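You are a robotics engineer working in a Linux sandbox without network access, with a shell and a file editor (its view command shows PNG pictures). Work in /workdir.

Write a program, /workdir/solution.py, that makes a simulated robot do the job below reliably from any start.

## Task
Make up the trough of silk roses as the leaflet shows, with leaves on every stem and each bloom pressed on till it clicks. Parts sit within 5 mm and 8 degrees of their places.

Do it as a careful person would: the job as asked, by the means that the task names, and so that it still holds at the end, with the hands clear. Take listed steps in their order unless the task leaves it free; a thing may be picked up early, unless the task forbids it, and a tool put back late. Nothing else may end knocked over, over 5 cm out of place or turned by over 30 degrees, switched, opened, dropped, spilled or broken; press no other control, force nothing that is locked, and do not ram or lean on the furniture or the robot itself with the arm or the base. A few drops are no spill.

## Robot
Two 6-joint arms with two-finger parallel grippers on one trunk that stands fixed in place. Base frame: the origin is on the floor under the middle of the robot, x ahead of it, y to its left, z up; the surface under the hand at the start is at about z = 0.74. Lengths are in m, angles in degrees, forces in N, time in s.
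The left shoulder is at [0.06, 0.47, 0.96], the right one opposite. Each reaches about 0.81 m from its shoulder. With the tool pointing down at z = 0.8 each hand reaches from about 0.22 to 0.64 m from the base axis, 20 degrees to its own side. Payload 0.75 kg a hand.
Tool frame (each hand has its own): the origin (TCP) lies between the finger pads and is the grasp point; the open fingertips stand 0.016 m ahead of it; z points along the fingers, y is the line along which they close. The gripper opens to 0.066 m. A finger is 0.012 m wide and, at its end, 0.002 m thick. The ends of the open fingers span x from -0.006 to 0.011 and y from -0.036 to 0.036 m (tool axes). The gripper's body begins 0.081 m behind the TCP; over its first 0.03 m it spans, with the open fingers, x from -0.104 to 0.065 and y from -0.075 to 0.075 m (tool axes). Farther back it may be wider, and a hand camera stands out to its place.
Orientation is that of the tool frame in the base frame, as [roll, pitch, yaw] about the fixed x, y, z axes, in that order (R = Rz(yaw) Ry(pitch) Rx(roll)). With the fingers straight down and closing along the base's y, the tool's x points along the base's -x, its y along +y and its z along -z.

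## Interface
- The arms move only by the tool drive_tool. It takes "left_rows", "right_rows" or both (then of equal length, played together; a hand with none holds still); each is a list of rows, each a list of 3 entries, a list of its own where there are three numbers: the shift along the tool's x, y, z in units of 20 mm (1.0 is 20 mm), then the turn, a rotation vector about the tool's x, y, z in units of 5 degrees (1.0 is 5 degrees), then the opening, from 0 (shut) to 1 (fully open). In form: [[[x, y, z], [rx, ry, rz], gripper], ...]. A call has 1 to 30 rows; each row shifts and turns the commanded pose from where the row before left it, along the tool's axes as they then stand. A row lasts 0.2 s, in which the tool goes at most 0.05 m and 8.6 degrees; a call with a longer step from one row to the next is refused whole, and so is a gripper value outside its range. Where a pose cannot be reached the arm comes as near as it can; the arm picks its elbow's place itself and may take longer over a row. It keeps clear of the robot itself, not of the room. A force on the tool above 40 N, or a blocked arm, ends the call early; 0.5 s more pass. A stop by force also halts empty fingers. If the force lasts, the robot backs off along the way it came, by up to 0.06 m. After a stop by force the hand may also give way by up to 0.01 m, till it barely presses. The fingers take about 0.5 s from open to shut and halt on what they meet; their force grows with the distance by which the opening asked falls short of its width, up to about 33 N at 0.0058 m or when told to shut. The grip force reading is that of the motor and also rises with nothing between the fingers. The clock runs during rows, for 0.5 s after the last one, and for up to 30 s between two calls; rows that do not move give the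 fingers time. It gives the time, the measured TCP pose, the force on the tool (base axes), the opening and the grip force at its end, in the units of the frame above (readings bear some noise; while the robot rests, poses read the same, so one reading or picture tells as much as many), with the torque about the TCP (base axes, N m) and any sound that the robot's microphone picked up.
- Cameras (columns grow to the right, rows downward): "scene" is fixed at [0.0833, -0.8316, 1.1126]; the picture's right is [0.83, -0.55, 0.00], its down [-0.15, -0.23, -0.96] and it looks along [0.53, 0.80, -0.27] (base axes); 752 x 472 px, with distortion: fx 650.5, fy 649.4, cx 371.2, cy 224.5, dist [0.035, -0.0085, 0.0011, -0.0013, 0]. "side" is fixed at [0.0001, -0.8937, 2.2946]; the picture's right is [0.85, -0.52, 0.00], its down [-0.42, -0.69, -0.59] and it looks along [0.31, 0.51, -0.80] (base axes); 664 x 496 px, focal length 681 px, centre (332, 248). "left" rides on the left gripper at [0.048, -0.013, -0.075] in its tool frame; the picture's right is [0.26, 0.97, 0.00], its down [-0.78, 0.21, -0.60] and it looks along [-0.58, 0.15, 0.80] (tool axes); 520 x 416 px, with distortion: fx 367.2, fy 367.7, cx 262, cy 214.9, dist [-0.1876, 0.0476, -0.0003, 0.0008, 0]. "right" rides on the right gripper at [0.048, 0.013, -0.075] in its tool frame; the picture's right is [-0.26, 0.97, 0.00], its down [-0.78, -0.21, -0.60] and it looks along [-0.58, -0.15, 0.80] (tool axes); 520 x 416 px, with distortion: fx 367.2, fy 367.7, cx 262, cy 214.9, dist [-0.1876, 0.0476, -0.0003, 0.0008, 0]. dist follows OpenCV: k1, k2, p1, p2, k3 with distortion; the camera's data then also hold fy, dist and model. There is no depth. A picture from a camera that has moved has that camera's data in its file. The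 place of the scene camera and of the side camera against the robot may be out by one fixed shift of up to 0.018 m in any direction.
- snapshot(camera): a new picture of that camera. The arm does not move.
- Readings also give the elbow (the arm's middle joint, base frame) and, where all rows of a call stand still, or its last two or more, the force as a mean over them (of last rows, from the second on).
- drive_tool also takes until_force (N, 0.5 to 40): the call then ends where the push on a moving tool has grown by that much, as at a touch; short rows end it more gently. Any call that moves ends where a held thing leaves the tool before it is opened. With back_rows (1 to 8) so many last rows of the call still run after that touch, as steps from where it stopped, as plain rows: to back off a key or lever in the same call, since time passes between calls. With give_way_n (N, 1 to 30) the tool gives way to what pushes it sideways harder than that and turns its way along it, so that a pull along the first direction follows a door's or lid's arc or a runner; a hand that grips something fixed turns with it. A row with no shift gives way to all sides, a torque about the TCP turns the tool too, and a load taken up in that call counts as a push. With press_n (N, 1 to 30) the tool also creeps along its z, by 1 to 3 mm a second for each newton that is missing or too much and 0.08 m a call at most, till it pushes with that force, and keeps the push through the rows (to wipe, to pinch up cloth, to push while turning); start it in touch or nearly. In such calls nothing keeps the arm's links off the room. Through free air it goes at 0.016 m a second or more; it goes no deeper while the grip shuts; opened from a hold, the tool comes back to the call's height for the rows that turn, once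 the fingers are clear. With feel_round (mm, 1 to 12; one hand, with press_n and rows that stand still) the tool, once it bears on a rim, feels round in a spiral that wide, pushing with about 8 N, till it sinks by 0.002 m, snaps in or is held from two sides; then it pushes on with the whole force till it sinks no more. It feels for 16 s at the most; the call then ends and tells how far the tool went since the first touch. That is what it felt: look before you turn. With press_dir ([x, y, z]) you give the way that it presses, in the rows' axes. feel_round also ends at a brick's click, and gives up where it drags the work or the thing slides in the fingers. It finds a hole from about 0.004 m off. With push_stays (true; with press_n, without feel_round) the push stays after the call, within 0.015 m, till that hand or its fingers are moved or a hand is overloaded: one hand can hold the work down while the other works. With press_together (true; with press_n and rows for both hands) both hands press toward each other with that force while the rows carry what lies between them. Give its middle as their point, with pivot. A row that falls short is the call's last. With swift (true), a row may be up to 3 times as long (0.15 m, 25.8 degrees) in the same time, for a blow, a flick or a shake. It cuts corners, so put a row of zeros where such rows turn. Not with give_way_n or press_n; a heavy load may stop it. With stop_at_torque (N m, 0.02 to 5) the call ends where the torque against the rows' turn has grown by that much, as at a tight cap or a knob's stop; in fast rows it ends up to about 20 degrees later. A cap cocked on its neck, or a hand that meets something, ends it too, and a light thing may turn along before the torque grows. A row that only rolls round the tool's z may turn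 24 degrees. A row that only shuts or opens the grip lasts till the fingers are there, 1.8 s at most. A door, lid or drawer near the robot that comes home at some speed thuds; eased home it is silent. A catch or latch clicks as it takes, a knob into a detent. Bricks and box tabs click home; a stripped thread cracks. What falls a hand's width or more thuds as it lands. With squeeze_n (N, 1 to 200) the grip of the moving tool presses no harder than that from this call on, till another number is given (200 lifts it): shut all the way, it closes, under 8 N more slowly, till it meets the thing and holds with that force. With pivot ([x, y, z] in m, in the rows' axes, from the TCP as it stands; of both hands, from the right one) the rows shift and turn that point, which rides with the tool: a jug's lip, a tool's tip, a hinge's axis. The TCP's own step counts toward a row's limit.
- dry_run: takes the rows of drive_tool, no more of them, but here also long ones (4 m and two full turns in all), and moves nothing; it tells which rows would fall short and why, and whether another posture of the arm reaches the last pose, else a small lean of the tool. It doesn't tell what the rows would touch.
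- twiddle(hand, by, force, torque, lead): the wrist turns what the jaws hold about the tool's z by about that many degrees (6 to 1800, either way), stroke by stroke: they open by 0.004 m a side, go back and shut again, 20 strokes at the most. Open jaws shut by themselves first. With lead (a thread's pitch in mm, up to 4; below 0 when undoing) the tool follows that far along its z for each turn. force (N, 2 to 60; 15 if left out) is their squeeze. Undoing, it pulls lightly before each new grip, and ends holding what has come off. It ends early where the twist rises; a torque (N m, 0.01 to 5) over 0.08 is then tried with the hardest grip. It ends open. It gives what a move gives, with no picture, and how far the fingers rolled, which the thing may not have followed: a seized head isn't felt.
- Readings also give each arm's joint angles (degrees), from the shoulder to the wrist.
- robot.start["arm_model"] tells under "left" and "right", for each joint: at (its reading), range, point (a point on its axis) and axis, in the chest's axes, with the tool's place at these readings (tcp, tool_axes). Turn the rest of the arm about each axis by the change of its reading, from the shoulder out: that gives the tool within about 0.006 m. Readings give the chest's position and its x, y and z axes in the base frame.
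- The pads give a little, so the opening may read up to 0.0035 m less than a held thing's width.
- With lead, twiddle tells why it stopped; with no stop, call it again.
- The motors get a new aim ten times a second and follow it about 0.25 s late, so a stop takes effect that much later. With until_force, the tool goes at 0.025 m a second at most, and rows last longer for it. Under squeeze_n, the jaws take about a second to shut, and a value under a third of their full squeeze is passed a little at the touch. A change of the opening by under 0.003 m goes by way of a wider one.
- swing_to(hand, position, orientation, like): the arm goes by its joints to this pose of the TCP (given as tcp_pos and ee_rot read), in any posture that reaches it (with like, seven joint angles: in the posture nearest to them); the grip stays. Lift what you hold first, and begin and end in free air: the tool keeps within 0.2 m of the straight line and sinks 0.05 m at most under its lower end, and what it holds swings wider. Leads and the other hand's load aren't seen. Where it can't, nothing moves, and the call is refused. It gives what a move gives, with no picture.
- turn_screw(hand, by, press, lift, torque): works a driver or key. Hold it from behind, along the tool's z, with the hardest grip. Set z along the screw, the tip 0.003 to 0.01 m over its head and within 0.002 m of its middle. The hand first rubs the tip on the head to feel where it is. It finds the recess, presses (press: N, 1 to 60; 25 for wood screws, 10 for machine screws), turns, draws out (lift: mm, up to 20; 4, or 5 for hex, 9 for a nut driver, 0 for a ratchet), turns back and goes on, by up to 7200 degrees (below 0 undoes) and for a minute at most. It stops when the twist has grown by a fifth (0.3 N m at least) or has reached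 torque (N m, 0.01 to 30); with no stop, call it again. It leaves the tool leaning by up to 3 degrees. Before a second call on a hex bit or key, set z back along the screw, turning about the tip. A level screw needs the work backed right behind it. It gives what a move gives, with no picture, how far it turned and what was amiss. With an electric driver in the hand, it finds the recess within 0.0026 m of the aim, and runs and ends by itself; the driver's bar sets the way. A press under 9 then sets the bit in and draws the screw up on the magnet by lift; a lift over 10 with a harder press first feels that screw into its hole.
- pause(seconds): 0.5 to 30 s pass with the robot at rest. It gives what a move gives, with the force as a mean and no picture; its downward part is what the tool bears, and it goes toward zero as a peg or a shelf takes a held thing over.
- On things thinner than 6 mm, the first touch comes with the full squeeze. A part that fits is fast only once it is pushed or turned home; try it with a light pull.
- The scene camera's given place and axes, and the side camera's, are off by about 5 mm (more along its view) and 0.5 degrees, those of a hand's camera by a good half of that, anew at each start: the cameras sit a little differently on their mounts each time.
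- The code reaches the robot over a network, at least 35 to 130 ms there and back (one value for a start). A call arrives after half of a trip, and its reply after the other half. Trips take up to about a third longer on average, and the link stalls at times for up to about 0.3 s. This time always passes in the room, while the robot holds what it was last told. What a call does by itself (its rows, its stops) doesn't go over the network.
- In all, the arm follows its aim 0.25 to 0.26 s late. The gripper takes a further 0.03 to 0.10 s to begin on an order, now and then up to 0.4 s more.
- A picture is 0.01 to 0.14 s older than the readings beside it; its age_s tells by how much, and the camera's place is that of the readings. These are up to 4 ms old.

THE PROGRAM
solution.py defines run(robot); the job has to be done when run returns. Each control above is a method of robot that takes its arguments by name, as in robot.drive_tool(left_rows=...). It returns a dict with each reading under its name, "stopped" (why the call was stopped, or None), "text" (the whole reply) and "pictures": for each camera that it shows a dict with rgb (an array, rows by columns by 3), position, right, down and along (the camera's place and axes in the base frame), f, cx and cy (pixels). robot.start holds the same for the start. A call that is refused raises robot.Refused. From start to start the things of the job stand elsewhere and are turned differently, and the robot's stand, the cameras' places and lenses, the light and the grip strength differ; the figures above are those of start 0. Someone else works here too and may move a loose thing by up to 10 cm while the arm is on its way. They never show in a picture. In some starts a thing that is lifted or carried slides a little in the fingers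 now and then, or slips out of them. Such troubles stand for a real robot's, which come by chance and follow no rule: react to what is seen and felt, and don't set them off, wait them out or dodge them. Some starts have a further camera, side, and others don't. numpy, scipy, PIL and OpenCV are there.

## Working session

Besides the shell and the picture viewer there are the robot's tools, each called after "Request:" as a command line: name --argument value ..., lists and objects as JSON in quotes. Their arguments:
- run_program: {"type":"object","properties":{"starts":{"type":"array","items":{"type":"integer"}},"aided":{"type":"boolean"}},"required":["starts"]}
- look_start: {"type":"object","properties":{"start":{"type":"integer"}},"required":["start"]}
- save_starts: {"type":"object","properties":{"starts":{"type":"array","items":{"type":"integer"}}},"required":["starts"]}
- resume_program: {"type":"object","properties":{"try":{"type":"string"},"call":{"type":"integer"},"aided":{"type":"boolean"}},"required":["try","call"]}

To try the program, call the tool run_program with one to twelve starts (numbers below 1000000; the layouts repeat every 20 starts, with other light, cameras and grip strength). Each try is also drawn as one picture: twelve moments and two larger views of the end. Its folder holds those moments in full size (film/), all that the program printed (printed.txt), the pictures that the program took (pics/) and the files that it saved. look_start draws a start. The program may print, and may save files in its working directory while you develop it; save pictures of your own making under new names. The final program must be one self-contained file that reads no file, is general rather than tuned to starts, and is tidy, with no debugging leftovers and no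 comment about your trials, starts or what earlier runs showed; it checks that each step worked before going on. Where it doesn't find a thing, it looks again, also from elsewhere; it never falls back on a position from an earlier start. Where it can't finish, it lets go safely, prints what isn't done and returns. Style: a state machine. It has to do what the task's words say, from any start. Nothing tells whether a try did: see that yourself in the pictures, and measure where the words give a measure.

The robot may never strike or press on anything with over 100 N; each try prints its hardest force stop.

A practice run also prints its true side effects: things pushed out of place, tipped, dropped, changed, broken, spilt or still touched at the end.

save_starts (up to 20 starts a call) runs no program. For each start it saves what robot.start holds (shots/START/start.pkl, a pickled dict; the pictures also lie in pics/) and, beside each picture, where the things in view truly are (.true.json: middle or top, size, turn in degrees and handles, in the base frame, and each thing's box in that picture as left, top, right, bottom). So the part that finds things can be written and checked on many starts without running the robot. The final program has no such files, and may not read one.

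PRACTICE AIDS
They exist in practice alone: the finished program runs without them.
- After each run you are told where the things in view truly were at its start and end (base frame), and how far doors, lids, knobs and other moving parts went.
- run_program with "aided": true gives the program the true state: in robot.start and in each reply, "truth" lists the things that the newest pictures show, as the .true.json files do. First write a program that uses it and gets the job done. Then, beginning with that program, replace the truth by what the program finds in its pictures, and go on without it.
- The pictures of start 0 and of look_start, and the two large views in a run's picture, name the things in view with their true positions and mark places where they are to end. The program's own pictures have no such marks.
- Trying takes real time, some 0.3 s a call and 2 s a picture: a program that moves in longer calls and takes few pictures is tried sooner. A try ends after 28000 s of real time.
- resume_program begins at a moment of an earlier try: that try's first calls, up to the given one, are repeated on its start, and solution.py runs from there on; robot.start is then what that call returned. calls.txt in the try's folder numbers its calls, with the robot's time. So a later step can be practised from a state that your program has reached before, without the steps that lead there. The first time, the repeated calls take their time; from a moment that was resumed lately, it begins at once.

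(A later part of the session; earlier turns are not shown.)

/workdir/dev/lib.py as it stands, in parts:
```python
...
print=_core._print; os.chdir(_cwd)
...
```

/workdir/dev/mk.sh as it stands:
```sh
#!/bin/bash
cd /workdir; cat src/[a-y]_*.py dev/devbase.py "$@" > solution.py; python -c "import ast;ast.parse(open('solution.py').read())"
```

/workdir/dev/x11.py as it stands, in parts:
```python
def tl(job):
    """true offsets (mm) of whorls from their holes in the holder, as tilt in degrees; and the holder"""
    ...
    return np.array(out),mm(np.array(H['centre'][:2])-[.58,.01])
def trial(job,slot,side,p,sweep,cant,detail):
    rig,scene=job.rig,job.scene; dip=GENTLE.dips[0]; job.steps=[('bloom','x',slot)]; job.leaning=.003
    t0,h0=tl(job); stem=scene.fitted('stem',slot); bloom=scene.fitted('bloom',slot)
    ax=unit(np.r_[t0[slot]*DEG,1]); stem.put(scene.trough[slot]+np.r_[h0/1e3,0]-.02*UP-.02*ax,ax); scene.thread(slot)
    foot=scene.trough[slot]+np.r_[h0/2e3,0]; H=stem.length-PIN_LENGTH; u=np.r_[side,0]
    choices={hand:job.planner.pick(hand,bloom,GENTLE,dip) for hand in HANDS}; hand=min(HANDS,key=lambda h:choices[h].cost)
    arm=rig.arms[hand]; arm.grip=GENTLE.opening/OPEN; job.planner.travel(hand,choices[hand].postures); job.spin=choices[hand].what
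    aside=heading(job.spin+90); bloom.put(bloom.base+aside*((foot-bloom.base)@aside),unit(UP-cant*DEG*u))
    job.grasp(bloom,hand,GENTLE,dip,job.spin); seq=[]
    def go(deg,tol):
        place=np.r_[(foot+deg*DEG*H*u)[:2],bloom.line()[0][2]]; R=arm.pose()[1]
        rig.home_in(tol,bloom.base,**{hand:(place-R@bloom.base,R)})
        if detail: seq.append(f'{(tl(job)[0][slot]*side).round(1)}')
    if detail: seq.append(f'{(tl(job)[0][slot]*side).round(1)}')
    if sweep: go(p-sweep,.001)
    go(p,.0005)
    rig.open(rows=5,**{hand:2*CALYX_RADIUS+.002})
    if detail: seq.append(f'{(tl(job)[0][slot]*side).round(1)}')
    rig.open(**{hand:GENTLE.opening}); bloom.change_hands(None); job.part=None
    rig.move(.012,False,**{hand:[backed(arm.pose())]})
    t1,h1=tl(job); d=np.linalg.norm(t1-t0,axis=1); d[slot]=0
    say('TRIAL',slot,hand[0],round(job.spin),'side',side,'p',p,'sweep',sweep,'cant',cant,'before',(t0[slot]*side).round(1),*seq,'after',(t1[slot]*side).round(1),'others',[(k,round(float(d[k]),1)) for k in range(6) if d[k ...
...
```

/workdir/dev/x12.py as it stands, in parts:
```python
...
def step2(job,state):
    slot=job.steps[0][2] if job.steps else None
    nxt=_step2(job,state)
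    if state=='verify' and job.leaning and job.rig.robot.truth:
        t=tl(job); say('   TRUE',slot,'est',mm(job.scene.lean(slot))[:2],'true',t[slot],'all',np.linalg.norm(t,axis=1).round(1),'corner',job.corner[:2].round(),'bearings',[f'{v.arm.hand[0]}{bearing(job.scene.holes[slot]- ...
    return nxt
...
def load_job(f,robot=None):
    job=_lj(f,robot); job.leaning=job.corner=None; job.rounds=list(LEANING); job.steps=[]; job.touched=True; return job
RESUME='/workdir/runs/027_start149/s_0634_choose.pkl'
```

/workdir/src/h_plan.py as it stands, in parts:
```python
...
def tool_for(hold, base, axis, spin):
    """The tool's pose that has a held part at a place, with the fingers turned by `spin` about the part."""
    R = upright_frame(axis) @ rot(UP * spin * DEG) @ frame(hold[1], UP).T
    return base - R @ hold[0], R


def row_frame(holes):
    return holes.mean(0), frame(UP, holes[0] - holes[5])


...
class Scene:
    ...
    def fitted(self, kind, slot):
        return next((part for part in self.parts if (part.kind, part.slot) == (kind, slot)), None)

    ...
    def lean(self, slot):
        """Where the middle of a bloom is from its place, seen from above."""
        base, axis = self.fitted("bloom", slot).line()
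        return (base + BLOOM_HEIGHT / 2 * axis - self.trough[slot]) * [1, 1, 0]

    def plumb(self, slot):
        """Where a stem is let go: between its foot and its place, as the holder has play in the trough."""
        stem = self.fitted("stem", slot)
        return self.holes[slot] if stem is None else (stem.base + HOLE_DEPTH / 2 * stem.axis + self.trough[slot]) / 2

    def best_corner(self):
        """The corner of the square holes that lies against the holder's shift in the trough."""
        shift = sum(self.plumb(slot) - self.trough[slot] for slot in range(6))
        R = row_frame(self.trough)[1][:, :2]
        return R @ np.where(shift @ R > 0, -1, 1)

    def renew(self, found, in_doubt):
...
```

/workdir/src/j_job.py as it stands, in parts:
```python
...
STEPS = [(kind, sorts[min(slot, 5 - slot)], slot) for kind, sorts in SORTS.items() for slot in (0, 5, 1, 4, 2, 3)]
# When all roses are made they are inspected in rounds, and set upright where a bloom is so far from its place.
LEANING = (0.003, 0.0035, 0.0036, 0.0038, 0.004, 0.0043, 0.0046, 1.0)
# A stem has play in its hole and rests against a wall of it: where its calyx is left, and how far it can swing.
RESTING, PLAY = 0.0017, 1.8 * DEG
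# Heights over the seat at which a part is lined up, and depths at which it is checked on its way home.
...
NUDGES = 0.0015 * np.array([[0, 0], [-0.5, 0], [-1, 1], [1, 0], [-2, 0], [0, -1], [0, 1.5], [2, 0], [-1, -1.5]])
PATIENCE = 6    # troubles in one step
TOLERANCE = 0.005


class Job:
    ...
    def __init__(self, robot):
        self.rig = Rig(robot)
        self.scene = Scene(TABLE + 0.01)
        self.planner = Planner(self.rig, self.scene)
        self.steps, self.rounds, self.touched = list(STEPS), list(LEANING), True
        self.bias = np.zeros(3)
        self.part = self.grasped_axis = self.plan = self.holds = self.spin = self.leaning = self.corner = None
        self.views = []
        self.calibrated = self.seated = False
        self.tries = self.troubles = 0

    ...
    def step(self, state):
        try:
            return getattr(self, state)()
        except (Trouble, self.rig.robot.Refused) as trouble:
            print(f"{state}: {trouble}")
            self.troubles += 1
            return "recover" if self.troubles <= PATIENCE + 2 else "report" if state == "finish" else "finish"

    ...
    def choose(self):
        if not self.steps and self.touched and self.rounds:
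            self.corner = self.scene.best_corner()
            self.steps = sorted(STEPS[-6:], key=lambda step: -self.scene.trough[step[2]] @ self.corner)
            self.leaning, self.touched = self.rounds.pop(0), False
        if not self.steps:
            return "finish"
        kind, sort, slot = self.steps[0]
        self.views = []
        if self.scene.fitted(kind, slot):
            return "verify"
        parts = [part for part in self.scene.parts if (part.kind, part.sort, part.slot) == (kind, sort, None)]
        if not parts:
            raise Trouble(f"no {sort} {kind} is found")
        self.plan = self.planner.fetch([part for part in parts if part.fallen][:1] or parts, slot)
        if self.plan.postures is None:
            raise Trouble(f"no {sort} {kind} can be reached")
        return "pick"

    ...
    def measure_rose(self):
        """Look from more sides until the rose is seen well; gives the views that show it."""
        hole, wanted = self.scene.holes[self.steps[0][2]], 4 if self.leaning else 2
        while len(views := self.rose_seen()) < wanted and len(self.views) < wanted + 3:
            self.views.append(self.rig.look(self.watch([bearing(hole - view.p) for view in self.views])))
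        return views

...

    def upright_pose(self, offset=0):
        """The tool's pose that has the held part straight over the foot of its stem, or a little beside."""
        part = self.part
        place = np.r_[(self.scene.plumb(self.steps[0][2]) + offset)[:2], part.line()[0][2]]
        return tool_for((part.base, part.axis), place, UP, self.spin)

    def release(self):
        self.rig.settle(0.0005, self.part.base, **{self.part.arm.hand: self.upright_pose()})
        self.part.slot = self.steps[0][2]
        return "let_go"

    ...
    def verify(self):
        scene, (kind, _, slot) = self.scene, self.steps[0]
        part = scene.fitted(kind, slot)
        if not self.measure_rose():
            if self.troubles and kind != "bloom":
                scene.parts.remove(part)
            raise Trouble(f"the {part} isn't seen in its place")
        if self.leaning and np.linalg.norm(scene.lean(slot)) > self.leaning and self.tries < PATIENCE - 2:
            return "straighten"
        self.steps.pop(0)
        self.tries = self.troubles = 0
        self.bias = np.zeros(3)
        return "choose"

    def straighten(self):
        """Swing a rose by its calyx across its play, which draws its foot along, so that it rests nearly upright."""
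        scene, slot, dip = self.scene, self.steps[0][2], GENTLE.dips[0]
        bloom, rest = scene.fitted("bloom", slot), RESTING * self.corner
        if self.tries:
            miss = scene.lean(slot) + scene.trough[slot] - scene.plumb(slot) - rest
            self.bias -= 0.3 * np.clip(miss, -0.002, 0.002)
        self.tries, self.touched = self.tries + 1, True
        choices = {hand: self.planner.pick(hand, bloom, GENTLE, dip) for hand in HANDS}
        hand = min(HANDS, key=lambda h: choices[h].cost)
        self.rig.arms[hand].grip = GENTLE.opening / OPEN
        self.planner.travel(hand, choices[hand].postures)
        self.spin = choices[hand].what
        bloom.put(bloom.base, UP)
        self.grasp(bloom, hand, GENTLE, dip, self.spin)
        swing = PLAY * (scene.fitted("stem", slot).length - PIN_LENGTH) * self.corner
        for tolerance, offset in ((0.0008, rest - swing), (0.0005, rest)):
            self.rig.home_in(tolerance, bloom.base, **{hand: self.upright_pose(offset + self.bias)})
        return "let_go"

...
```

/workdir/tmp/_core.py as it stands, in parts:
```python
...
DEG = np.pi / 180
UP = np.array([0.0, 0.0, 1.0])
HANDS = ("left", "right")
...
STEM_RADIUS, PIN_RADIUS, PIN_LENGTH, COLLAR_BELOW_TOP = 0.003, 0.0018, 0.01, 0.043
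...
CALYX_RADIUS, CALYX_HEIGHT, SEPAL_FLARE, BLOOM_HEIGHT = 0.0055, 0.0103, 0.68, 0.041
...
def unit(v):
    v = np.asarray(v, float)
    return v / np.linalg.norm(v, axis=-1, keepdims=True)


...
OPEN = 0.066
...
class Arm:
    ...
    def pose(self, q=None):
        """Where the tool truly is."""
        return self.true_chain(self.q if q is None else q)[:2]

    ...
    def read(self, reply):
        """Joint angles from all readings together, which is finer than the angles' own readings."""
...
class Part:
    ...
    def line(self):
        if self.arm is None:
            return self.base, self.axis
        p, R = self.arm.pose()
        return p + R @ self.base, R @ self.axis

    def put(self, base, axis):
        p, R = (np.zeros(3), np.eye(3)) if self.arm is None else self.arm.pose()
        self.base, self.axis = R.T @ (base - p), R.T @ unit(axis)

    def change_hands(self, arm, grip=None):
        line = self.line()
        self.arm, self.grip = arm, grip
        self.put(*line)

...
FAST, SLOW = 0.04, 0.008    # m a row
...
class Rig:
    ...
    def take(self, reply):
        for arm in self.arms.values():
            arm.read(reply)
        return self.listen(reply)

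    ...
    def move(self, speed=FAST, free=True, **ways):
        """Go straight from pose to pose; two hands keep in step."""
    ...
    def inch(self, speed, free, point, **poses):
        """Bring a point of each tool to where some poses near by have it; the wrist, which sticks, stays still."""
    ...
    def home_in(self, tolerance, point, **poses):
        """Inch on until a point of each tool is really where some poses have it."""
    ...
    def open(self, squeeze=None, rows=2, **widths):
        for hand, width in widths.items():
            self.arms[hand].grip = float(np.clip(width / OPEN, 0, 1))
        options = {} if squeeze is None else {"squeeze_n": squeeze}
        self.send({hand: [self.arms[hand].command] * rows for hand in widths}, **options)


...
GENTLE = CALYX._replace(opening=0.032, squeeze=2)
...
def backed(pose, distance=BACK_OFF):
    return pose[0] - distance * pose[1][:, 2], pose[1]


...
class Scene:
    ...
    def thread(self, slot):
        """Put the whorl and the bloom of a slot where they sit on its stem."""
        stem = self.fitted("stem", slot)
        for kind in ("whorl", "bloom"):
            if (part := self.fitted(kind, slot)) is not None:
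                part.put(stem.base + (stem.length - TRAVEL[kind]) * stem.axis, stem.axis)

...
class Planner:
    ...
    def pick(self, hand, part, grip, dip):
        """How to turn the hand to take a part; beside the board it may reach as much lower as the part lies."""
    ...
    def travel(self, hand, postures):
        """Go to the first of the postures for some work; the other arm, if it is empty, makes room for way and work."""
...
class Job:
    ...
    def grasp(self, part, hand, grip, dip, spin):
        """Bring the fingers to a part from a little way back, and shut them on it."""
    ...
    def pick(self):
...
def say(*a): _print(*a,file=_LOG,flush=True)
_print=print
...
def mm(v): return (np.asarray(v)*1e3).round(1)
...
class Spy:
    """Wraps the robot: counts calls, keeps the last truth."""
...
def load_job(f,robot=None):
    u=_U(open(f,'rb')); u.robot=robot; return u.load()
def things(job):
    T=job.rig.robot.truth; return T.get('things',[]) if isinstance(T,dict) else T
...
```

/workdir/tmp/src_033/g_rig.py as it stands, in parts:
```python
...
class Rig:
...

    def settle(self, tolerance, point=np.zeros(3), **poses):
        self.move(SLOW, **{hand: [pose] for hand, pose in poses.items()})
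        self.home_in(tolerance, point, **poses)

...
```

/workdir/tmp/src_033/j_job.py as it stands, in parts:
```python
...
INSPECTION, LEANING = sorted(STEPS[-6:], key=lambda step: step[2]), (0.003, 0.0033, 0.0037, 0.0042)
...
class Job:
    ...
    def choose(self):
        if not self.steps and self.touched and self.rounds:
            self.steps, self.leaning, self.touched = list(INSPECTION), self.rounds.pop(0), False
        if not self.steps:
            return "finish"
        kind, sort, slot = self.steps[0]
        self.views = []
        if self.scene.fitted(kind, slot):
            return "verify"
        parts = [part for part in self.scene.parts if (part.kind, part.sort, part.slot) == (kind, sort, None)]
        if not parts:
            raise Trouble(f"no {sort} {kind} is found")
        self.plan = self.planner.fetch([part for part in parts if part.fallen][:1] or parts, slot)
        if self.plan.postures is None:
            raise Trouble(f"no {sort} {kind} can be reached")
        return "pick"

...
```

```bash
cd /workdir; python - <<'E'
p='src/j_job.py'; s=open(p).read()
def rep(a,b):
    global s
    assert s.count(a)==1,(s.count(a),a); s=s.replace(a,b)
rep('''LEANING = (0.003, 0.0035, 0.0036, 0.0038, 0.004, 0.0043, 0.0046, 1.0)
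''','''INSPECTION = sorted(STEPS[-6:], key=lambda step: step[2])
LEANING = (0.003, 0.0033, 0.0035, 0.0037, 0.004, 0.0044, np.inf)
''')
rep('RESTING, PLAY = 0.0017, 1.8 * DEG','RESTING, PLAY = 0.0016, 1.5 * DEG')
rep(' = self.leaning = self.corner = None',' = self.leaning = None')
rep('''            self.corner = self.scene.best_corner()
            self.steps = sorted(STEPS[-6:], key=lambda step: -self.scene.trough[step[2]] @ self.corner)
            self.leaning, self.touched = self.rounds.pop(0), False
''','''            self.steps, self.leaning, self.touched = list(INSPECTION), self.rounds.pop(0), False
''')
rep('4 if self.leaning else 2','3 if self.leaning else 2')
rep('''        bloom, rest = scene.fitted("bloom", slot), RESTING * self.corner
        if self.tries:
            miss = scene.lean(slot) + scene.trough[slot] - scene.plumb(slot) - rest
            self.bias -= 0.3 * np.clip(miss, -0.002, 0.002)
''','''        bloom, corner = scene.fitted("bloom", slot), scene.far_corner(slot)
        if self.tries:
            self.bias = np.clip(self.bias - 0.15 * scene.lean(slot), -0.0012, 0.0012)
''')
rep('''        swing = PLAY * (scene.fitted("stem", slot).length - PIN_LENGTH) * self.corner
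        for tolerance, offset in ((0.0008, rest - swing), (0.0005, rest)):
            self.rig.home_in(tolerance, bloom.base, **{hand: self.upright_pose(offset + self.bias)})
''','''        swing = PLAY * (scene.fitted("stem", slot).length - PIN_LENGTH)
        for tolerance, offset in ((0.001, (RESTING - swing) * corner), (0.0005, RESTING * corner + self.bias)):
            self.rig.home_in(tolerance, bloom.base, **{hand: self.upright_pose(offset)})
''')
open(p,'w').write(s)
p='src/h_plan.py'; s=open(p).read()
rep('''    def best_corner(self):
        """The corner of the square holes that lies against the holder's shift in the trough."""
        shift = sum(self.plumb(slot) - self.trough[slot] for slot in range(6))
        R = row_frame(self.trough)[1][:, :2]
        return R @ np.where(shift @ R > 0, -1, 1)
''','''    def far_corner(self, slot):
        """The way to that corner of a square hole from which its rose leans away."""
        R = row_frame(self.trough)[1][:, :2]
        return R @ np.where(self.lean(slot) @ R > 0, -1, 1)
''')
open(p,'w').write(s)
p='dev/x12.py'; s=open(p).read()
rep(",'corner',job.corner[:2].round(),",",'holder',[t['centre'][:2] for t in things(job) if t['name'].endswith('holder')],")
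rep("job.leaning=job.corner=None","job.leaning=None")
s+="STOP=lambda job,state: state=='choose' and time.time()-job.rig.robot.t0>620\n"
open(p,'w').write(s)
E
dev/mk.sh dev/x12.py
```

```text
(no output)
```

Request:
resume_program --try "027_start149" --call 634 --aided true

```text
start 149: the program ran to its end; ended at 1638 s after 235 calls; force stops 0; side effects: none; picture: runs/036_start149/film.png
truly, at the start (base frame, m): stoneware trough middle [0.58, 0.01, 0.778], turned -90.0 degrees; green stem holder middle [0.46, 0.01, 0.776], turned -90.0 degrees; short stem middle [0.55, 0.343, 0.822], turned -90.0 degrees; leaf whorl middle [0.47, 0.405, 0.758], turned -90.0 degrees; medium stem middle [0.552, 0.416, 0.838], turned -90.0 degrees; leaf whorl middle [0.47, 0.33, 0.758], turned -73.0 degrees; long stem middle [0.618, 0.415, 0.853], turned -90.0 degrees; leaf whorl middle [0.47, 0.255, 0.758], turned -56.0 degrees; long stem middle [0.621, 0.271, 0.852], turned -90.0 degrees; leaf whorl middle [0.44, -0.235, 0.758], turned -39.0 degrees; medium stem middle [0.622, 0.344, 0.838], turned -90.0 degrees; leaf whorl middle [0.44, -0.31, 0.758], turned -22.0 degrees; short stem middle [0.55, 0.271, 0.822], turned -90.0 degrees; leaf whorl middle [0.44, -0.385, 0.758], turned -5.0 degrees; cream rose bloom middle [0.621, -0.235, 0.782], turned -90.0 degrees; red rose bloom middle [0.536, -0.388, 0.782], turned -40.0 degrees
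truly, at the end (base frame, m): stoneware trough middle [0.58, 0.01, 0.778], turned -90.0 degrees; green stem holder middle [0.579, 0.012, 0.796], turned -90.0 degrees; short stem middle [0.578, 0.16, 0.853], turned -92.0 degrees; leaf whorl middle [0.583, 0.045, 0.949], turned -133.0 degrees; medium stem middle [0.578, 0.1, 0.868], turned -99.0 degrees; leaf whorl middle [0.578, 0.098, 0.919], turned -89.0 degrees; long stem middle [0.577, -0.02, 0.883], turned -119.0 degrees; leaf whorl middle [0.578, 0.16, 0.889], turned -99.0 degrees; long stem middle [0.581, 0.043, 0.883], turned -81.0 degrees; leaf whorl middle [0.582, -0.082, 0.919], turned -26.0 degrees; medium stem middle [0.581, -0.08, 0.868], turned 116.0 degrees; leaf whorl middle [0.577, -0.136, 0.889], turned 30.0 degrees; short stem middle [0.578, -0.137, 0.853], turned -163.0 degrees; leaf whorl middle [0.575, -0.02, 0.949], turned 58.0 degrees; cream rose bloom middle [0.576, -0.135, 0.935], turned -118.0 degrees; red rose bloom middle [0.577, 0.097, 0.965], turned 83.0 degrees
left 2 t 1637.4
```

```bash
cd /workdir; grep -v "verify->\|choose->\|let_go->\|straighten->" runs/036_start149/log.txt | cut -c1-190; dev/final.sh
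```

```text
   TRUE 0 est [-2.4  2.5] true [-5.1  3.5] all [6.2 4.1 5.7 5.7 5.1 6.2] holder [[0.578, 0.012]] bearings ['l14', 'l-43', 'r47']
   TRUE 0 est [ 0.5 -1.9] true [-0.5 -1.1] all [1.2 4.1 5.7 5.7 5.1 6.2] holder [[0.578, 0.012]] bearings ['l-31', 'r47', 'l-58']
   TRUE 1 est [-0. -3.] true [-2.  -3.6] all [1.2 4.1 5.7 5.7 5.1 6.2] holder [[0.578, 0.012]] bearings ['r21', 'l-39', 'r37']
   TRUE 2 est [3.2 3.3] true [3.3 4.6] all [1.2 4.1 5.7 5.7 5.1 6.2] holder [[0.578, 0.012]] bearings ['r17', 'l-43', 'r41']
   TRUE 2 est [-2.9 -1.5] true [-3.3 -0.7] all [1.2 4.1 3.4 5.7 5.1 6.2] holder [[0.578, 0.012]] bearings ['l-52', 'r13', 'r50', 'l-18']
   TRUE 2 est [3.8 4.9] true [2.  4.6] all [1.2 4.1 5.  5.7 5.1 6.2] holder [[0.578, 0.012]] bearings ['l15', 'r58', 'l-36', 'l-37']
   TRUE 2 est [-5.5 -3. ] true [-6.3 -3.3] all [2.7 4.3 7.1 5.5 4.8 6.5] holder [[0.579, 0.012]] bearings ['l-52', 'r14', 'r42', 'l-18']
   TRUE 2 est [5.9 3.5] true [4.3 4.6] all [2.7 4.3 6.3 5.5 4.8 6.5] holder [[0.579, 0.012]] bearings ['l16', 'r58', 'l-36', 'l-37']
   TRUE 3 est [ 5.1 -4.3] true [ 3.  -4.6] all [2.7 4.3 6.3 5.5 4.8 6.5] holder [[0.579, 0.012]] bearings ['r22', 'l-38', 'r47']
   TRUE 3 est [-4.8  2.1] true [-6.3  3.3] all [2.7 4.3 6.3 7.1 4.8 6.5] holder [[0.579, 0.012]] bearings ['l-3', 'r54', 'l-39', 'r29']
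   TRUE 3 est [-4.1 -1.9] true [-5. -2.] all [2.7 4.3 6.3 5.4 4.8 6.5] holder [[0.579, 0.012]] bearings ['l-1', 'r54', 'l-39', 'r38']
   TRUE 3 est [2.4 2.7] true [1.6 3.3] all [2.7 4.3 6.3 3.7 4.8 6.5] holder [[0.579, 0.012]] bearings ['l-2', 'r54', 'l-39', 'r38']
   TRUE 3 est [-4.4 -1.1] true [-6.3 -0.7] all [2.7 4.3 7.3 6.3 4.8 6.5] holder [[0.579, 0.012]] bearings ['l-1', 'r54', 'l-39', 'r38']
LEAN
END left 2 t 1637.4 wall 690
2087 lines; long: []
used once: ['run', '__str__', 'numpy']
undefined: set()
unused locals: [('genexpr', '.0'), ('genexpr', '.0'), ('pairs', 'shift'), ('genexpr', '.0'), ('genexpr', '.0'), ('genexpr', '.0'), ('ring_of_balls', 'radius'), ('ring_of_balls', 'z'), ('ring_of_balls', 'size'), ('genexpr', '.0'), ('find_rod', 'cells'), ('genexpr', '.0'), ('genexpr', '.0'), ('sight_rose', 'rods'), ('sight_rose', 'reach'), ('sight_rose', 'lean'), ('sight_rose', 'view'), ('genexpr', '.0'), ('genexpr', '.0'), ('clusters', 'radius'), ('find_trough', 'template'), ('find_trough', 'plain'), ('genexpr', '.0'), ('genexpr', '.0'), ('find_holder', 'z'), ('find_whorls', 'board'), ('stand_up', 'rod'), ('find_stems', 'length'), ('genexpr', '.0'), ('marks', 'collar'), ('trace_fallen', 'reach'), ('genexpr', '.0'), ('find_dropped', 'match'), ('genexpr', '.0'), ('corners', 'middle'), ('genexpr', '.0'), ('sweep', 'goal'), ('genexpr', '.0'), ('send', 'k'), ('genexpr', '.0'), ('home_in', 'now'), ('open', 'rows'), ('genexpr', '.0'), ('genexpr', '.0'), ('renew', 'in_doubt'), ('genexpr', '.0'), ('genexpr', '.0'), ('genexpr', '.0'), ('balls', 'top'), ('balls', 'x'), ('balls', 'y'), ('genexpr', '.0'), ('load', 'arm'), ('rate', 'width'), ('rate', 'obstacles'), ('spins', 'ahead'), ('pick', 'dip'), ('pick', 'base'), ('fetch', 'direct'), ('fetch', 'onward'), ('fetch', 'turning'), ('meeting',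 'slot'), ('outlook', 'slot'), ('genexpr', '.0'), ('genexpr', '.0'), ('genexpr', '.0'), ('genexpr', '.0'), ('genexpr', '.0'), ('genexpr', '.0'), ('genexpr', '.0'), ('genexpr', '.0'), ('genexpr', '.0'), ('holder_poses', 'holes'), ('holder_poses', 'height'), ('genexpr', '.0'), ('gauge', 'lean'), ('gauge', 'span'), ('watch', 'bearings'), ('watch', 'target'), ('watch', 'elevation'), ('watch', 'room'), ('genexpr', '.0'), ('measure_rose', 'hole'), ('report', 'scene')]
```

```bash
cd /workdir; python - <<'E'
s=open('dev/x11.py').read()
s=s[:s.index('def trial')]+'''
def trial(job,slot,creep,rest):
    rig,scene=job.rig,job.scene; dip=GENTLE.dips[0]; job.steps=[('bloom','x',slot)]; job.leaning=.003
    t0,h0=job.last; stem=scene.fitted('stem',slot); bloom=scene.fitted('bloom',slot); side=np.where(t0[slot]>0,-1,1)
    ax=unit(np.r_[t0[slot]*DEG*.9,1]); foot=scene.trough[slot]+np.r_[h0/1e3,0]+[.0006,-.0005,0]; stem.put(foot-.02*UP-.02*ax,ax); scene.thread(slot)
    H=stem.length-PIN_LENGTH; u=np.r_[side,0]
    choices={hand:job.planner.pick(hand,bloom,GENTLE,dip) for hand in HANDS}; hand=min(HANDS,key=lambda h:choices[h].cost)
    arm=rig.arms[hand]; arm.grip=GENTLE.opening/OPEN; job.planner.travel(hand,choices[hand].postures); job.spin=choices[hand].what
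    bloom.put(bloom.base,UP); job.grasp(bloom,hand,GENTLE,dip,job.spin); z0=bloom.line()[0][2]
    def at(): p=bloom.line()[0]; return np.r_[((p-foot)*u)[:2],p[2]-z0]
    seq=[str(mm(at()))]
    def to(d,speed):
        place=np.r_[(foot+np.r_[d,0]*u)[:2],z0]; R=arm.pose()[1]; rig.inch(speed,True,bloom.base,**{hand:(place-R@bloom.base,R)}); seq.append(str(mm(at())))
    far=rest-1.5*DEG*H
    if (at()[:2]>far+.0012).any(): to(np.minimum(at()[:2],far),SLOW); seq.append('|')
    for k in range(6 if creep else 3):
        left=rest-at()[:2]
        if (left.max() if creep else np.abs(left).max())<.0005: break
        to(at()[:2]+np.maximum(left,0)*(.6 if left.max()>.0015 else .9) if creep else np.full(2,rest),.001 if creep else SLOW)
    held=tl(job)[0][slot]*side
    rig.open(rows=5,**{hand:2*CALYX_RADIUS+.002}); caged=tl(job)[0][slot]*side
    rig.open(**{hand:GENTLE.opening}); bloom.change_hands(None); job.part=None
    rig.move(.012,False,**{hand:[backed(arm.pose())]})
    job.last=t1,h1=tl(job); d=np.linalg.norm(t1-t0,axis=1); d[slot]=0
    say('T',slot,hand[0],round(job.spin),side,'creep',creep,rest,'before',(t0[slot]*side).round(1),*seq,'held',held.round(1),'caged',caged.round(1),'after',(t1[slot]*side).round(1),'others',[(k,round(float(d[k]),1)) for k in range(6) if d[k]>.6],h1)
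def run(robot):
    try:
        spy=Spy(robot); job=load_job('/workdir/runs/027_start149/s_0634_choose.pkl',spy); spy.n=634; job.rig.take(robot.start); job.last=tl(job)
        for k in range(18):
            if time.time()-spy.t0<480: trial(job,2+k//3%2,int(k%3>0),.0015)
    except Exception: say(traceback.format_exc()); _print('EXC',traceback.format_exc()[-100:])
'''
open('dev/x13.py','w').write(s)
E
dev/mk.sh dev/x13.py
```

```text
(no output)
```

Request:
resume_program --try "027_start149" --call 634 --aided true

```text
start 149: the program ran to its end; ended at 1470 s after 156 calls; force stops 0; side effects: none; picture: runs/037_start149/film.png
truly, at the start (base frame, m): stoneware trough middle [0.58, 0.01, 0.778], turned -90.0 degrees; green stem holder middle [0.46, 0.01, 0.776], turned -90.0 degrees; short stem middle [0.55, 0.343, 0.822], turned -90.0 degrees; leaf whorl middle [0.47, 0.405, 0.758], turned -90.0 degrees; medium stem middle [0.552, 0.416, 0.838], turned -90.0 degrees; leaf whorl middle [0.47, 0.33, 0.758], turned -73.0 degrees; long stem middle [0.618, 0.415, 0.853], turned -90.0 degrees; leaf whorl middle [0.47, 0.255, 0.758], turned -56.0 degrees; long stem middle [0.621, 0.271, 0.852], turned -90.0 degrees; leaf whorl middle [0.44, -0.235, 0.758], turned -39.0 degrees; medium stem middle [0.622, 0.344, 0.838], turned -90.0 degrees; leaf whorl middle [0.44, -0.31, 0.758], turned -22.0 degrees; short stem middle [0.55, 0.271, 0.822], turned -90.0 degrees; leaf whorl middle [0.44, -0.385, 0.758], turned -5.0 degrees; cream rose bloom middle [0.621, -0.235, 0.782], turned -90.0 degrees; red rose bloom middle [0.536, -0.388, 0.782], turned -40.0 degrees
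truly, at the end (base frame, m): stoneware trough middle [0.58, 0.01, 0.778], turned -90.0 degrees; green stem holder middle [0.578, 0.012, 0.796], turned -90.0 degrees; short stem middle [0.577, 0.163, 0.853], turned -93.0 degrees; leaf whorl middle [0.577, 0.046, 0.949], turned -66.0 degrees; medium stem middle [0.578, 0.1, 0.868], turned -99.0 degrees; leaf whorl middle [0.578, 0.098, 0.919], turned -89.0 degrees; long stem middle [0.578, -0.019, 0.883], turned -105.0 degrees; leaf whorl middle [0.576, 0.164, 0.889], turned -101.0 degrees; long stem middle [0.577, 0.044, 0.883], turned -80.0 degrees; leaf whorl middle [0.582, -0.082, 0.919], turned -26.0 degrees; medium stem middle [0.58, -0.08, 0.868], turned 116.0 degrees; leaf whorl middle [0.577, -0.136, 0.889], turned 30.0 degrees; short stem middle [0.577, -0.137, 0.853], turned -163.0 degrees; leaf whorl middle [0.578, -0.02, 0.949], turned 72.0 degrees; cream rose bloom middle [0.576, -0.135, 0.935], turned -118.0 degrees; red rose bloom middle [0.577, 0.097, 0.965], turned 83.0 degrees
```

```bash
cd /workdir; cut -c1-330 runs/037_start149/log.txt; dev/final.sh | head -3
```

```text
T 2 r 17 [-1 -1] creep 0 0.0015 before [-1.6 -0.8] [-4.1 -2.2  0. ] [-4.2 -3.  -0. ] | [ 1.7  1.  -0.1] [ 1.7  0.9 -0. ] [ 1.2  1.9 -0. ] held [0.5 0.8] caged [1.2 0.8] after [1.2 0.8] others [] [-2.  2.]
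T 2 r 17 [1 1] creep 1 0.0015 before [-1.2 -0.8] [-3.2 -2.3  0. ] [-0.6  0.4  0.7] [ 0.7 -0.1 -0. ] [ 1.1  0.5 -0.1] [ 1.9  1.5 -0.3] held [0.3 0.5] caged [0.3 0.5] after [0.3 0.5] others [(5, 0.8)] [-1.  2.]
T 2 r 17 [-1 -1] creep 1 0.0015 before [-0.3 -0.5] [-0.9 -1.1  0. ] [-4.3 -1.5  0.8] | [-0.4 -1.   0. ] [0.8 0.7 0.1] [ 1.4  1.7 -0.1] held [0.5 0.8] caged [-1.1 -0. ] after [-1.1 -1.2] others [] [-1.  2.]
T 3 r -2 [-1  1] creep 0 0.0015 before [-1.2 -2. ] [-3.3 -5.5  0. ] [0.7 1.  0.2] [1.  1.4 0.3] [ 1.   1.2 -0.1] held [-0.   0.5] caged [-1.7  0.5] after [-1.7  0.5] others [(5, 0.8)] [-2.  2.]
T 3 r 6 [-1 -1] creep 1 0.0015 before [-1.7 -0.5] [-4.6 -1.3  0. ] [-4.9 -2.9  0.4] | [-0.9 -1.   1.3] [ 0.7 -0.4  0.3] [ 1.1 -0.4  0.1] [1.7 0.2 0.4] [2.1 1.5 0.1] held [0.3 0.5] caged [0.3 0.5] after [0.3 0.5] others [] [-2.  2.]
T 3 r 6 [1 1] creep 1 0.0015 before [-0.3 -0.5] [-0.9 -0.5  0. ] [-3.5 -2.5 -0. ] | [-0.4 -0.5  0. ] [ 0.8 -0.3  0.3] [1.6 0.2 0.2] [ 1.9  2.  -0. ] held [0.5 0.8] caged [-0.3  0.5] after [-1.1  0.8] others [] [-2.  2.]
T 2 l 10 [-1 -1] creep 0 0.0015 before [-1.6 -1.2] [-4.2 -3.1  0. ] [1.6 0.4 0.2] [ 1.4  1.1 -0.6] held [ 0.3 -0. ] caged [ 1.1 -0. ] after [ 1.6 -0. ] others [] [-2.  2.]
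T 2 l 9 [ 1 -1] creep 1 0.0015 before [-1.6 -0. ] [-4.   0.8  0. ] [-3.9 -3.9 -0.5] | [-0.9 -1.5  0.2] [ 0.  -0.4 -0.9] [ 0.8  0.8 -1.4] [ 1.4  1.6 -2.2] held [0.2 0.2] caged [ 0.2 -0.3] after [-1.6 -0.3] others [] [-2.  2.]
T 2 l 9 [ 1 -1] creep 1 0.0015 before [-1.6 -0.3] [-4.1 -0.9  0. ] [-3.7 -4.   1.9] | [-0.9 -0.4 -0.1] [0.6 0.4 0.5] [ 1.4  1.3 -2. ] held [0.2 0.2] caged [-0.3  0.2] after [-0.3 -1.6] others [] [-2.  2.]
T 3 r 6 [ 1 -1] creep 0 0.0015 before [-1.1 -0.8] [-2.9 -2.5  0. ] [ 1.2  1.5 -0.1] held [0.2 0.5] caged [-0.3  0.5] after [0.  0.8] others [] [-2.  2.]
2087 lines; long: []
used once: ['run', '__str__', 'numpy']
undefined: set()
```

```bash
cd /workdir; python - <<'E'
p='src/j_job.py'; s=open(p).read()
def rep(a,b):
    global s
    assert s.count(a)==1,(s.count(a),a); s=s.replace(a,b)
rep('RESTING, PLAY = 0.0016, 1.5 * DEG','RESTING, PLAY = 0.002, 1.6 * DEG')
rep('''        bloom, corner = scene.fitted("bloom", slot), scene.far_corner(slot)
        if self.tries:
            self.bias = np.clip(self.bias - 0.15 * scene.lean(slot), -0.0012, 0.0012)
''','''        bloom, ways = scene.fitted("bloom", slot), scene.ways_back(slot)
        if self.tries:
            self.bias = np.clip(self.bias - 0.1 * scene.lean(slot), -0.001, 0.001)
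''')
rep('''        swing = PLAY * (scene.fitted("stem", slot).length - PIN_LENGTH)
        for tolerance, offset in ((0.001, (RESTING - swing) * corner), (0.0005, RESTING * corner + self.bias)):
            self.rig.home_in(tolerance, bloom.base, **{hand: self.upright_pose(offset)})
''','''        rest = self.over_foot() + RESTING * ways.sum(0)
        swing = PLAY * (scene.fitted("stem", slot).length - PIN_LENGTH) * ways.sum(0)
        self.rig.creep(hand, bloom.base, rest - swing, -ways)
        self.rig.creep(hand, bloom.base, rest + self.bias, ways)
''')
rep('''    def upright_pose(self, offset=0):
        """The tool's pose that has the held part straight over the foot of its stem, or a little beside."""
        part = self.part
        place = np.r_[(self.scene.plumb(self.steps[0][2]) + offset)[:2], part.line()[0][2]]
        return tool_for((part.base, part.axis), place, UP, self.spin)

    def release(self):
        self.rig.settle(0.0005, self.part.base, **{self.part.arm.hand: self.upright_pose()})
        self.part.slot = self.steps[0][2]
''','''    def over_foot(self):
        """Where the held part is straight over the foot of its stem."""
        return np.r_[self.scene.plumb(self.steps[0][2])[:2], self.part.line()[0][2]]

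    def release(self):
        part = self.part
        upright = tool_for((part.base, part.axis), self.over_foot(), UP, self.spin)
        self.rig.settle(0.0005, part.base, **{part.arm.hand: upright})
        part.slot = self.steps[0][2]
''')
rep('''INSPECTION = sorted(STEPS[-6:], key=lambda step: step[2])
LEANING = (0.003, 0.0033, 0.0035, 0.0037, 0.004, 0.0044, np.inf)
''','''INSPECTION = sorted(STEPS[-6:], key=lambda step: step[2])
LEANING = (0.003, 0.0033, 0.0034, 0.0036, 0.0038, 0.0042, np.inf)
''')
rep('self.tries < PATIENCE - 2:','self.tries < SWINGS:')
rep('''PATIENCE = 6    # troubles in one step
''','''PATIENCE = 6    # troubles in one step
SWINGS = 4    # of one rose in one round
''')
open(p,'w').write(s)
p='src/h_plan.py'; s=open(p).read()
rep('''    def far_corner(self, slot):
        """The way to that corner of a square hole from which its rose leans away."""
        R = row_frame(self.trough)[1][:, :2]
        return R @ np.where(self.lean(slot) @ R > 0, -1, 1)
''','''    def ways_back(self, slot):
        """The two ways along the walls of a square hole that go against the holder's shift and the rose's lean."""
        walls = row_frame(self.trough)[1].T[:2]
        astray = walls @ (self.lean(slot) + 8 * (self.plumb(slot) - self.trough[slot]))
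        return walls * np.where(astray > 0, -1, 1)[:, None]
''')
open(p,'w').write(s)
p='src/g_rig.py'; s=open(p).read()
rep('''    def settle(self, tolerance''','''    def creep(self, hand, point, place, ways):
        """Bring a point of the tool up to a place in ever shorter steps, which go only the given level ways."""
        for _ in range(6):
            p, R = self.arms[hand].pose()
            miss = place - p - R @ point
            left = np.maximum(ways @ miss, 0)
            if left.max() < 0.0005:
                break
            share = 0.6 if left.max() > 0.0015 else 0.9
            self.inch(0.001, True, point, **{hand: (p + share * left @ ways + miss * UP, R)})

    def settle(self, tolerance''')
open(p,'w').write(s)
E
dev/final.sh | head -3; grep -n "upright_pose\|far_corner\|self.bias\|self.leaning" solution.py
cd dev; cat > h10.py <<'E'
from lib import *
# offline exercise of the inspection code with a kinematic stand-in for the robot
job=load_job('/workdir/runs/036_start149/'+sorted(os.path.basename(f) for f in glob.glob('/workdir/runs/036_start149/s_*_straighten.pkl'))[2])
rig=job.rig
def play(paths,free=True,wrist=True):
    for h,p in paths.items(): rig.arms[h].q=p[-1]
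    if job.part is not None and job.part.arm: print('  calyx',mm(job.part.line()[0]-job.scene.trough[job.steps[0][2]]))
def op(squeeze=None,rows=2,**w):
    for h in w: rig.arms[h].width=max(w[h],.011)
rig.play=play; rig.open=op
def anchor(h,q=None): rig.arms[h].q=q if q is not None else rig.arms[h].q
rig.anchor=anchor
s=job.steps[0][2]; print(s,job.tries,'lean',mm(job.scene.lean(s)),'plumb',mm(job.scene.plumb(s)-job.scene.trough[s]),job.scene.ways_back(s))
print(job.straighten(), mm(job.bias))
job.spin=job.spin; print(job.release())
E
python h10.py
```

```text
2101 lines; long: []
used once: ['run', '__str__', 'numpy']
undefined: set()
1634:        self.bias = np.zeros(3)
1635:        self.part = self.grasped_axis = self.plan = self.holds = self.spin = self.leaning = None
1779:            self.steps, self.leaning, self.touched = list(INSPECTION), self.rounds.pop(0), False
1909:        hole, wanted = self.scene.holes[self.steps[0][2]], 3 if self.leaning else 2
1982:        if self.leaning:
1994:        if self.leaning and np.linalg.norm(scene.lean(slot)) > self.leaning and self.tries < SWINGS:
1998:        self.bias = np.zeros(3)
2006:            self.bias = np.clip(self.bias - 0.1 * scene.lean(slot), -0.001, 0.001)
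2018:        self.rig.creep(hand, bloom.base, rest + self.bias, ways)
2 1 lean [-2.9 -1.5  0. ] plumb [ -0.2   0.6 -10. ] [[ 0.0002 -1.     -0.    ]
 [ 1.      0.0002 -0.    ]]
  calyx [ -3.1   1.9 149. ]
  calyx [ -3.3   3.1 149. ]
  calyx [ -3.4   3.8 149. ]
  calyx [ -0.1   0.8 149. ]
  calyx [  1.2  -0.4 149. ]
  calyx [  2.   -1.2 149. ]
let_go [0.3 0.1 0. ]
  calyx [ -0.2   0.6 149. ]
let_go
```

```bash
cd /workdir; wc -l solution.py; python3 -c "import ast;ast.parse(open('solution.py').read());print('ok')"; cp solution.py tmp/solution_038.py; cp -r src tmp/src_038; tail -30 solution.py
```

```text
2100 solution.py
ok
        rig = self.rig
        empty = [hand for hand in HANDS if not self.planner.load(rig.arms[hand])]
        shut = {hand: min(rig.arms[hand].width + 0.02, OPEN) for hand in empty if rig.arms[hand].grip == 0}
        if shut:
            rig.open(**shut)
        for hand in empty:
            if self.planner.room(hand) < 0.012:
                rig.move(0.012, False, **{hand: [backed(rig.arms[hand].pose())]})
        for hand in empty:
            self.planner.travel(hand, [REST])
        rig.open(**dict.fromkeys(empty, OPEN))

    def finish(self):
        if self.part is not None:
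            self.part.change_hands(None)
        self.part = None
        self.clear_hands()
        return "report"

    def report(self):
        scene, missing = self.scene, [] if self.seated else ["holder in the trough"]
        missing += [f"{sort} {kind} in place {slot + 1}" for kind, sort, slot in STEPS if not scene.fitted(kind, slot)]
        if not missing:
            missing += [f"check of rose {slot + 1}" for _, _, slot in self.steps]
            missing += [f"rose {slot + 1} upright" for slot in range(6) if np.linalg.norm(scene.lean(slot)) > TOLERANCE]
        print("Not done: " + ", ".join(missing) if missing else "Done.")


def run(robot):
    Job(robot).work()
```

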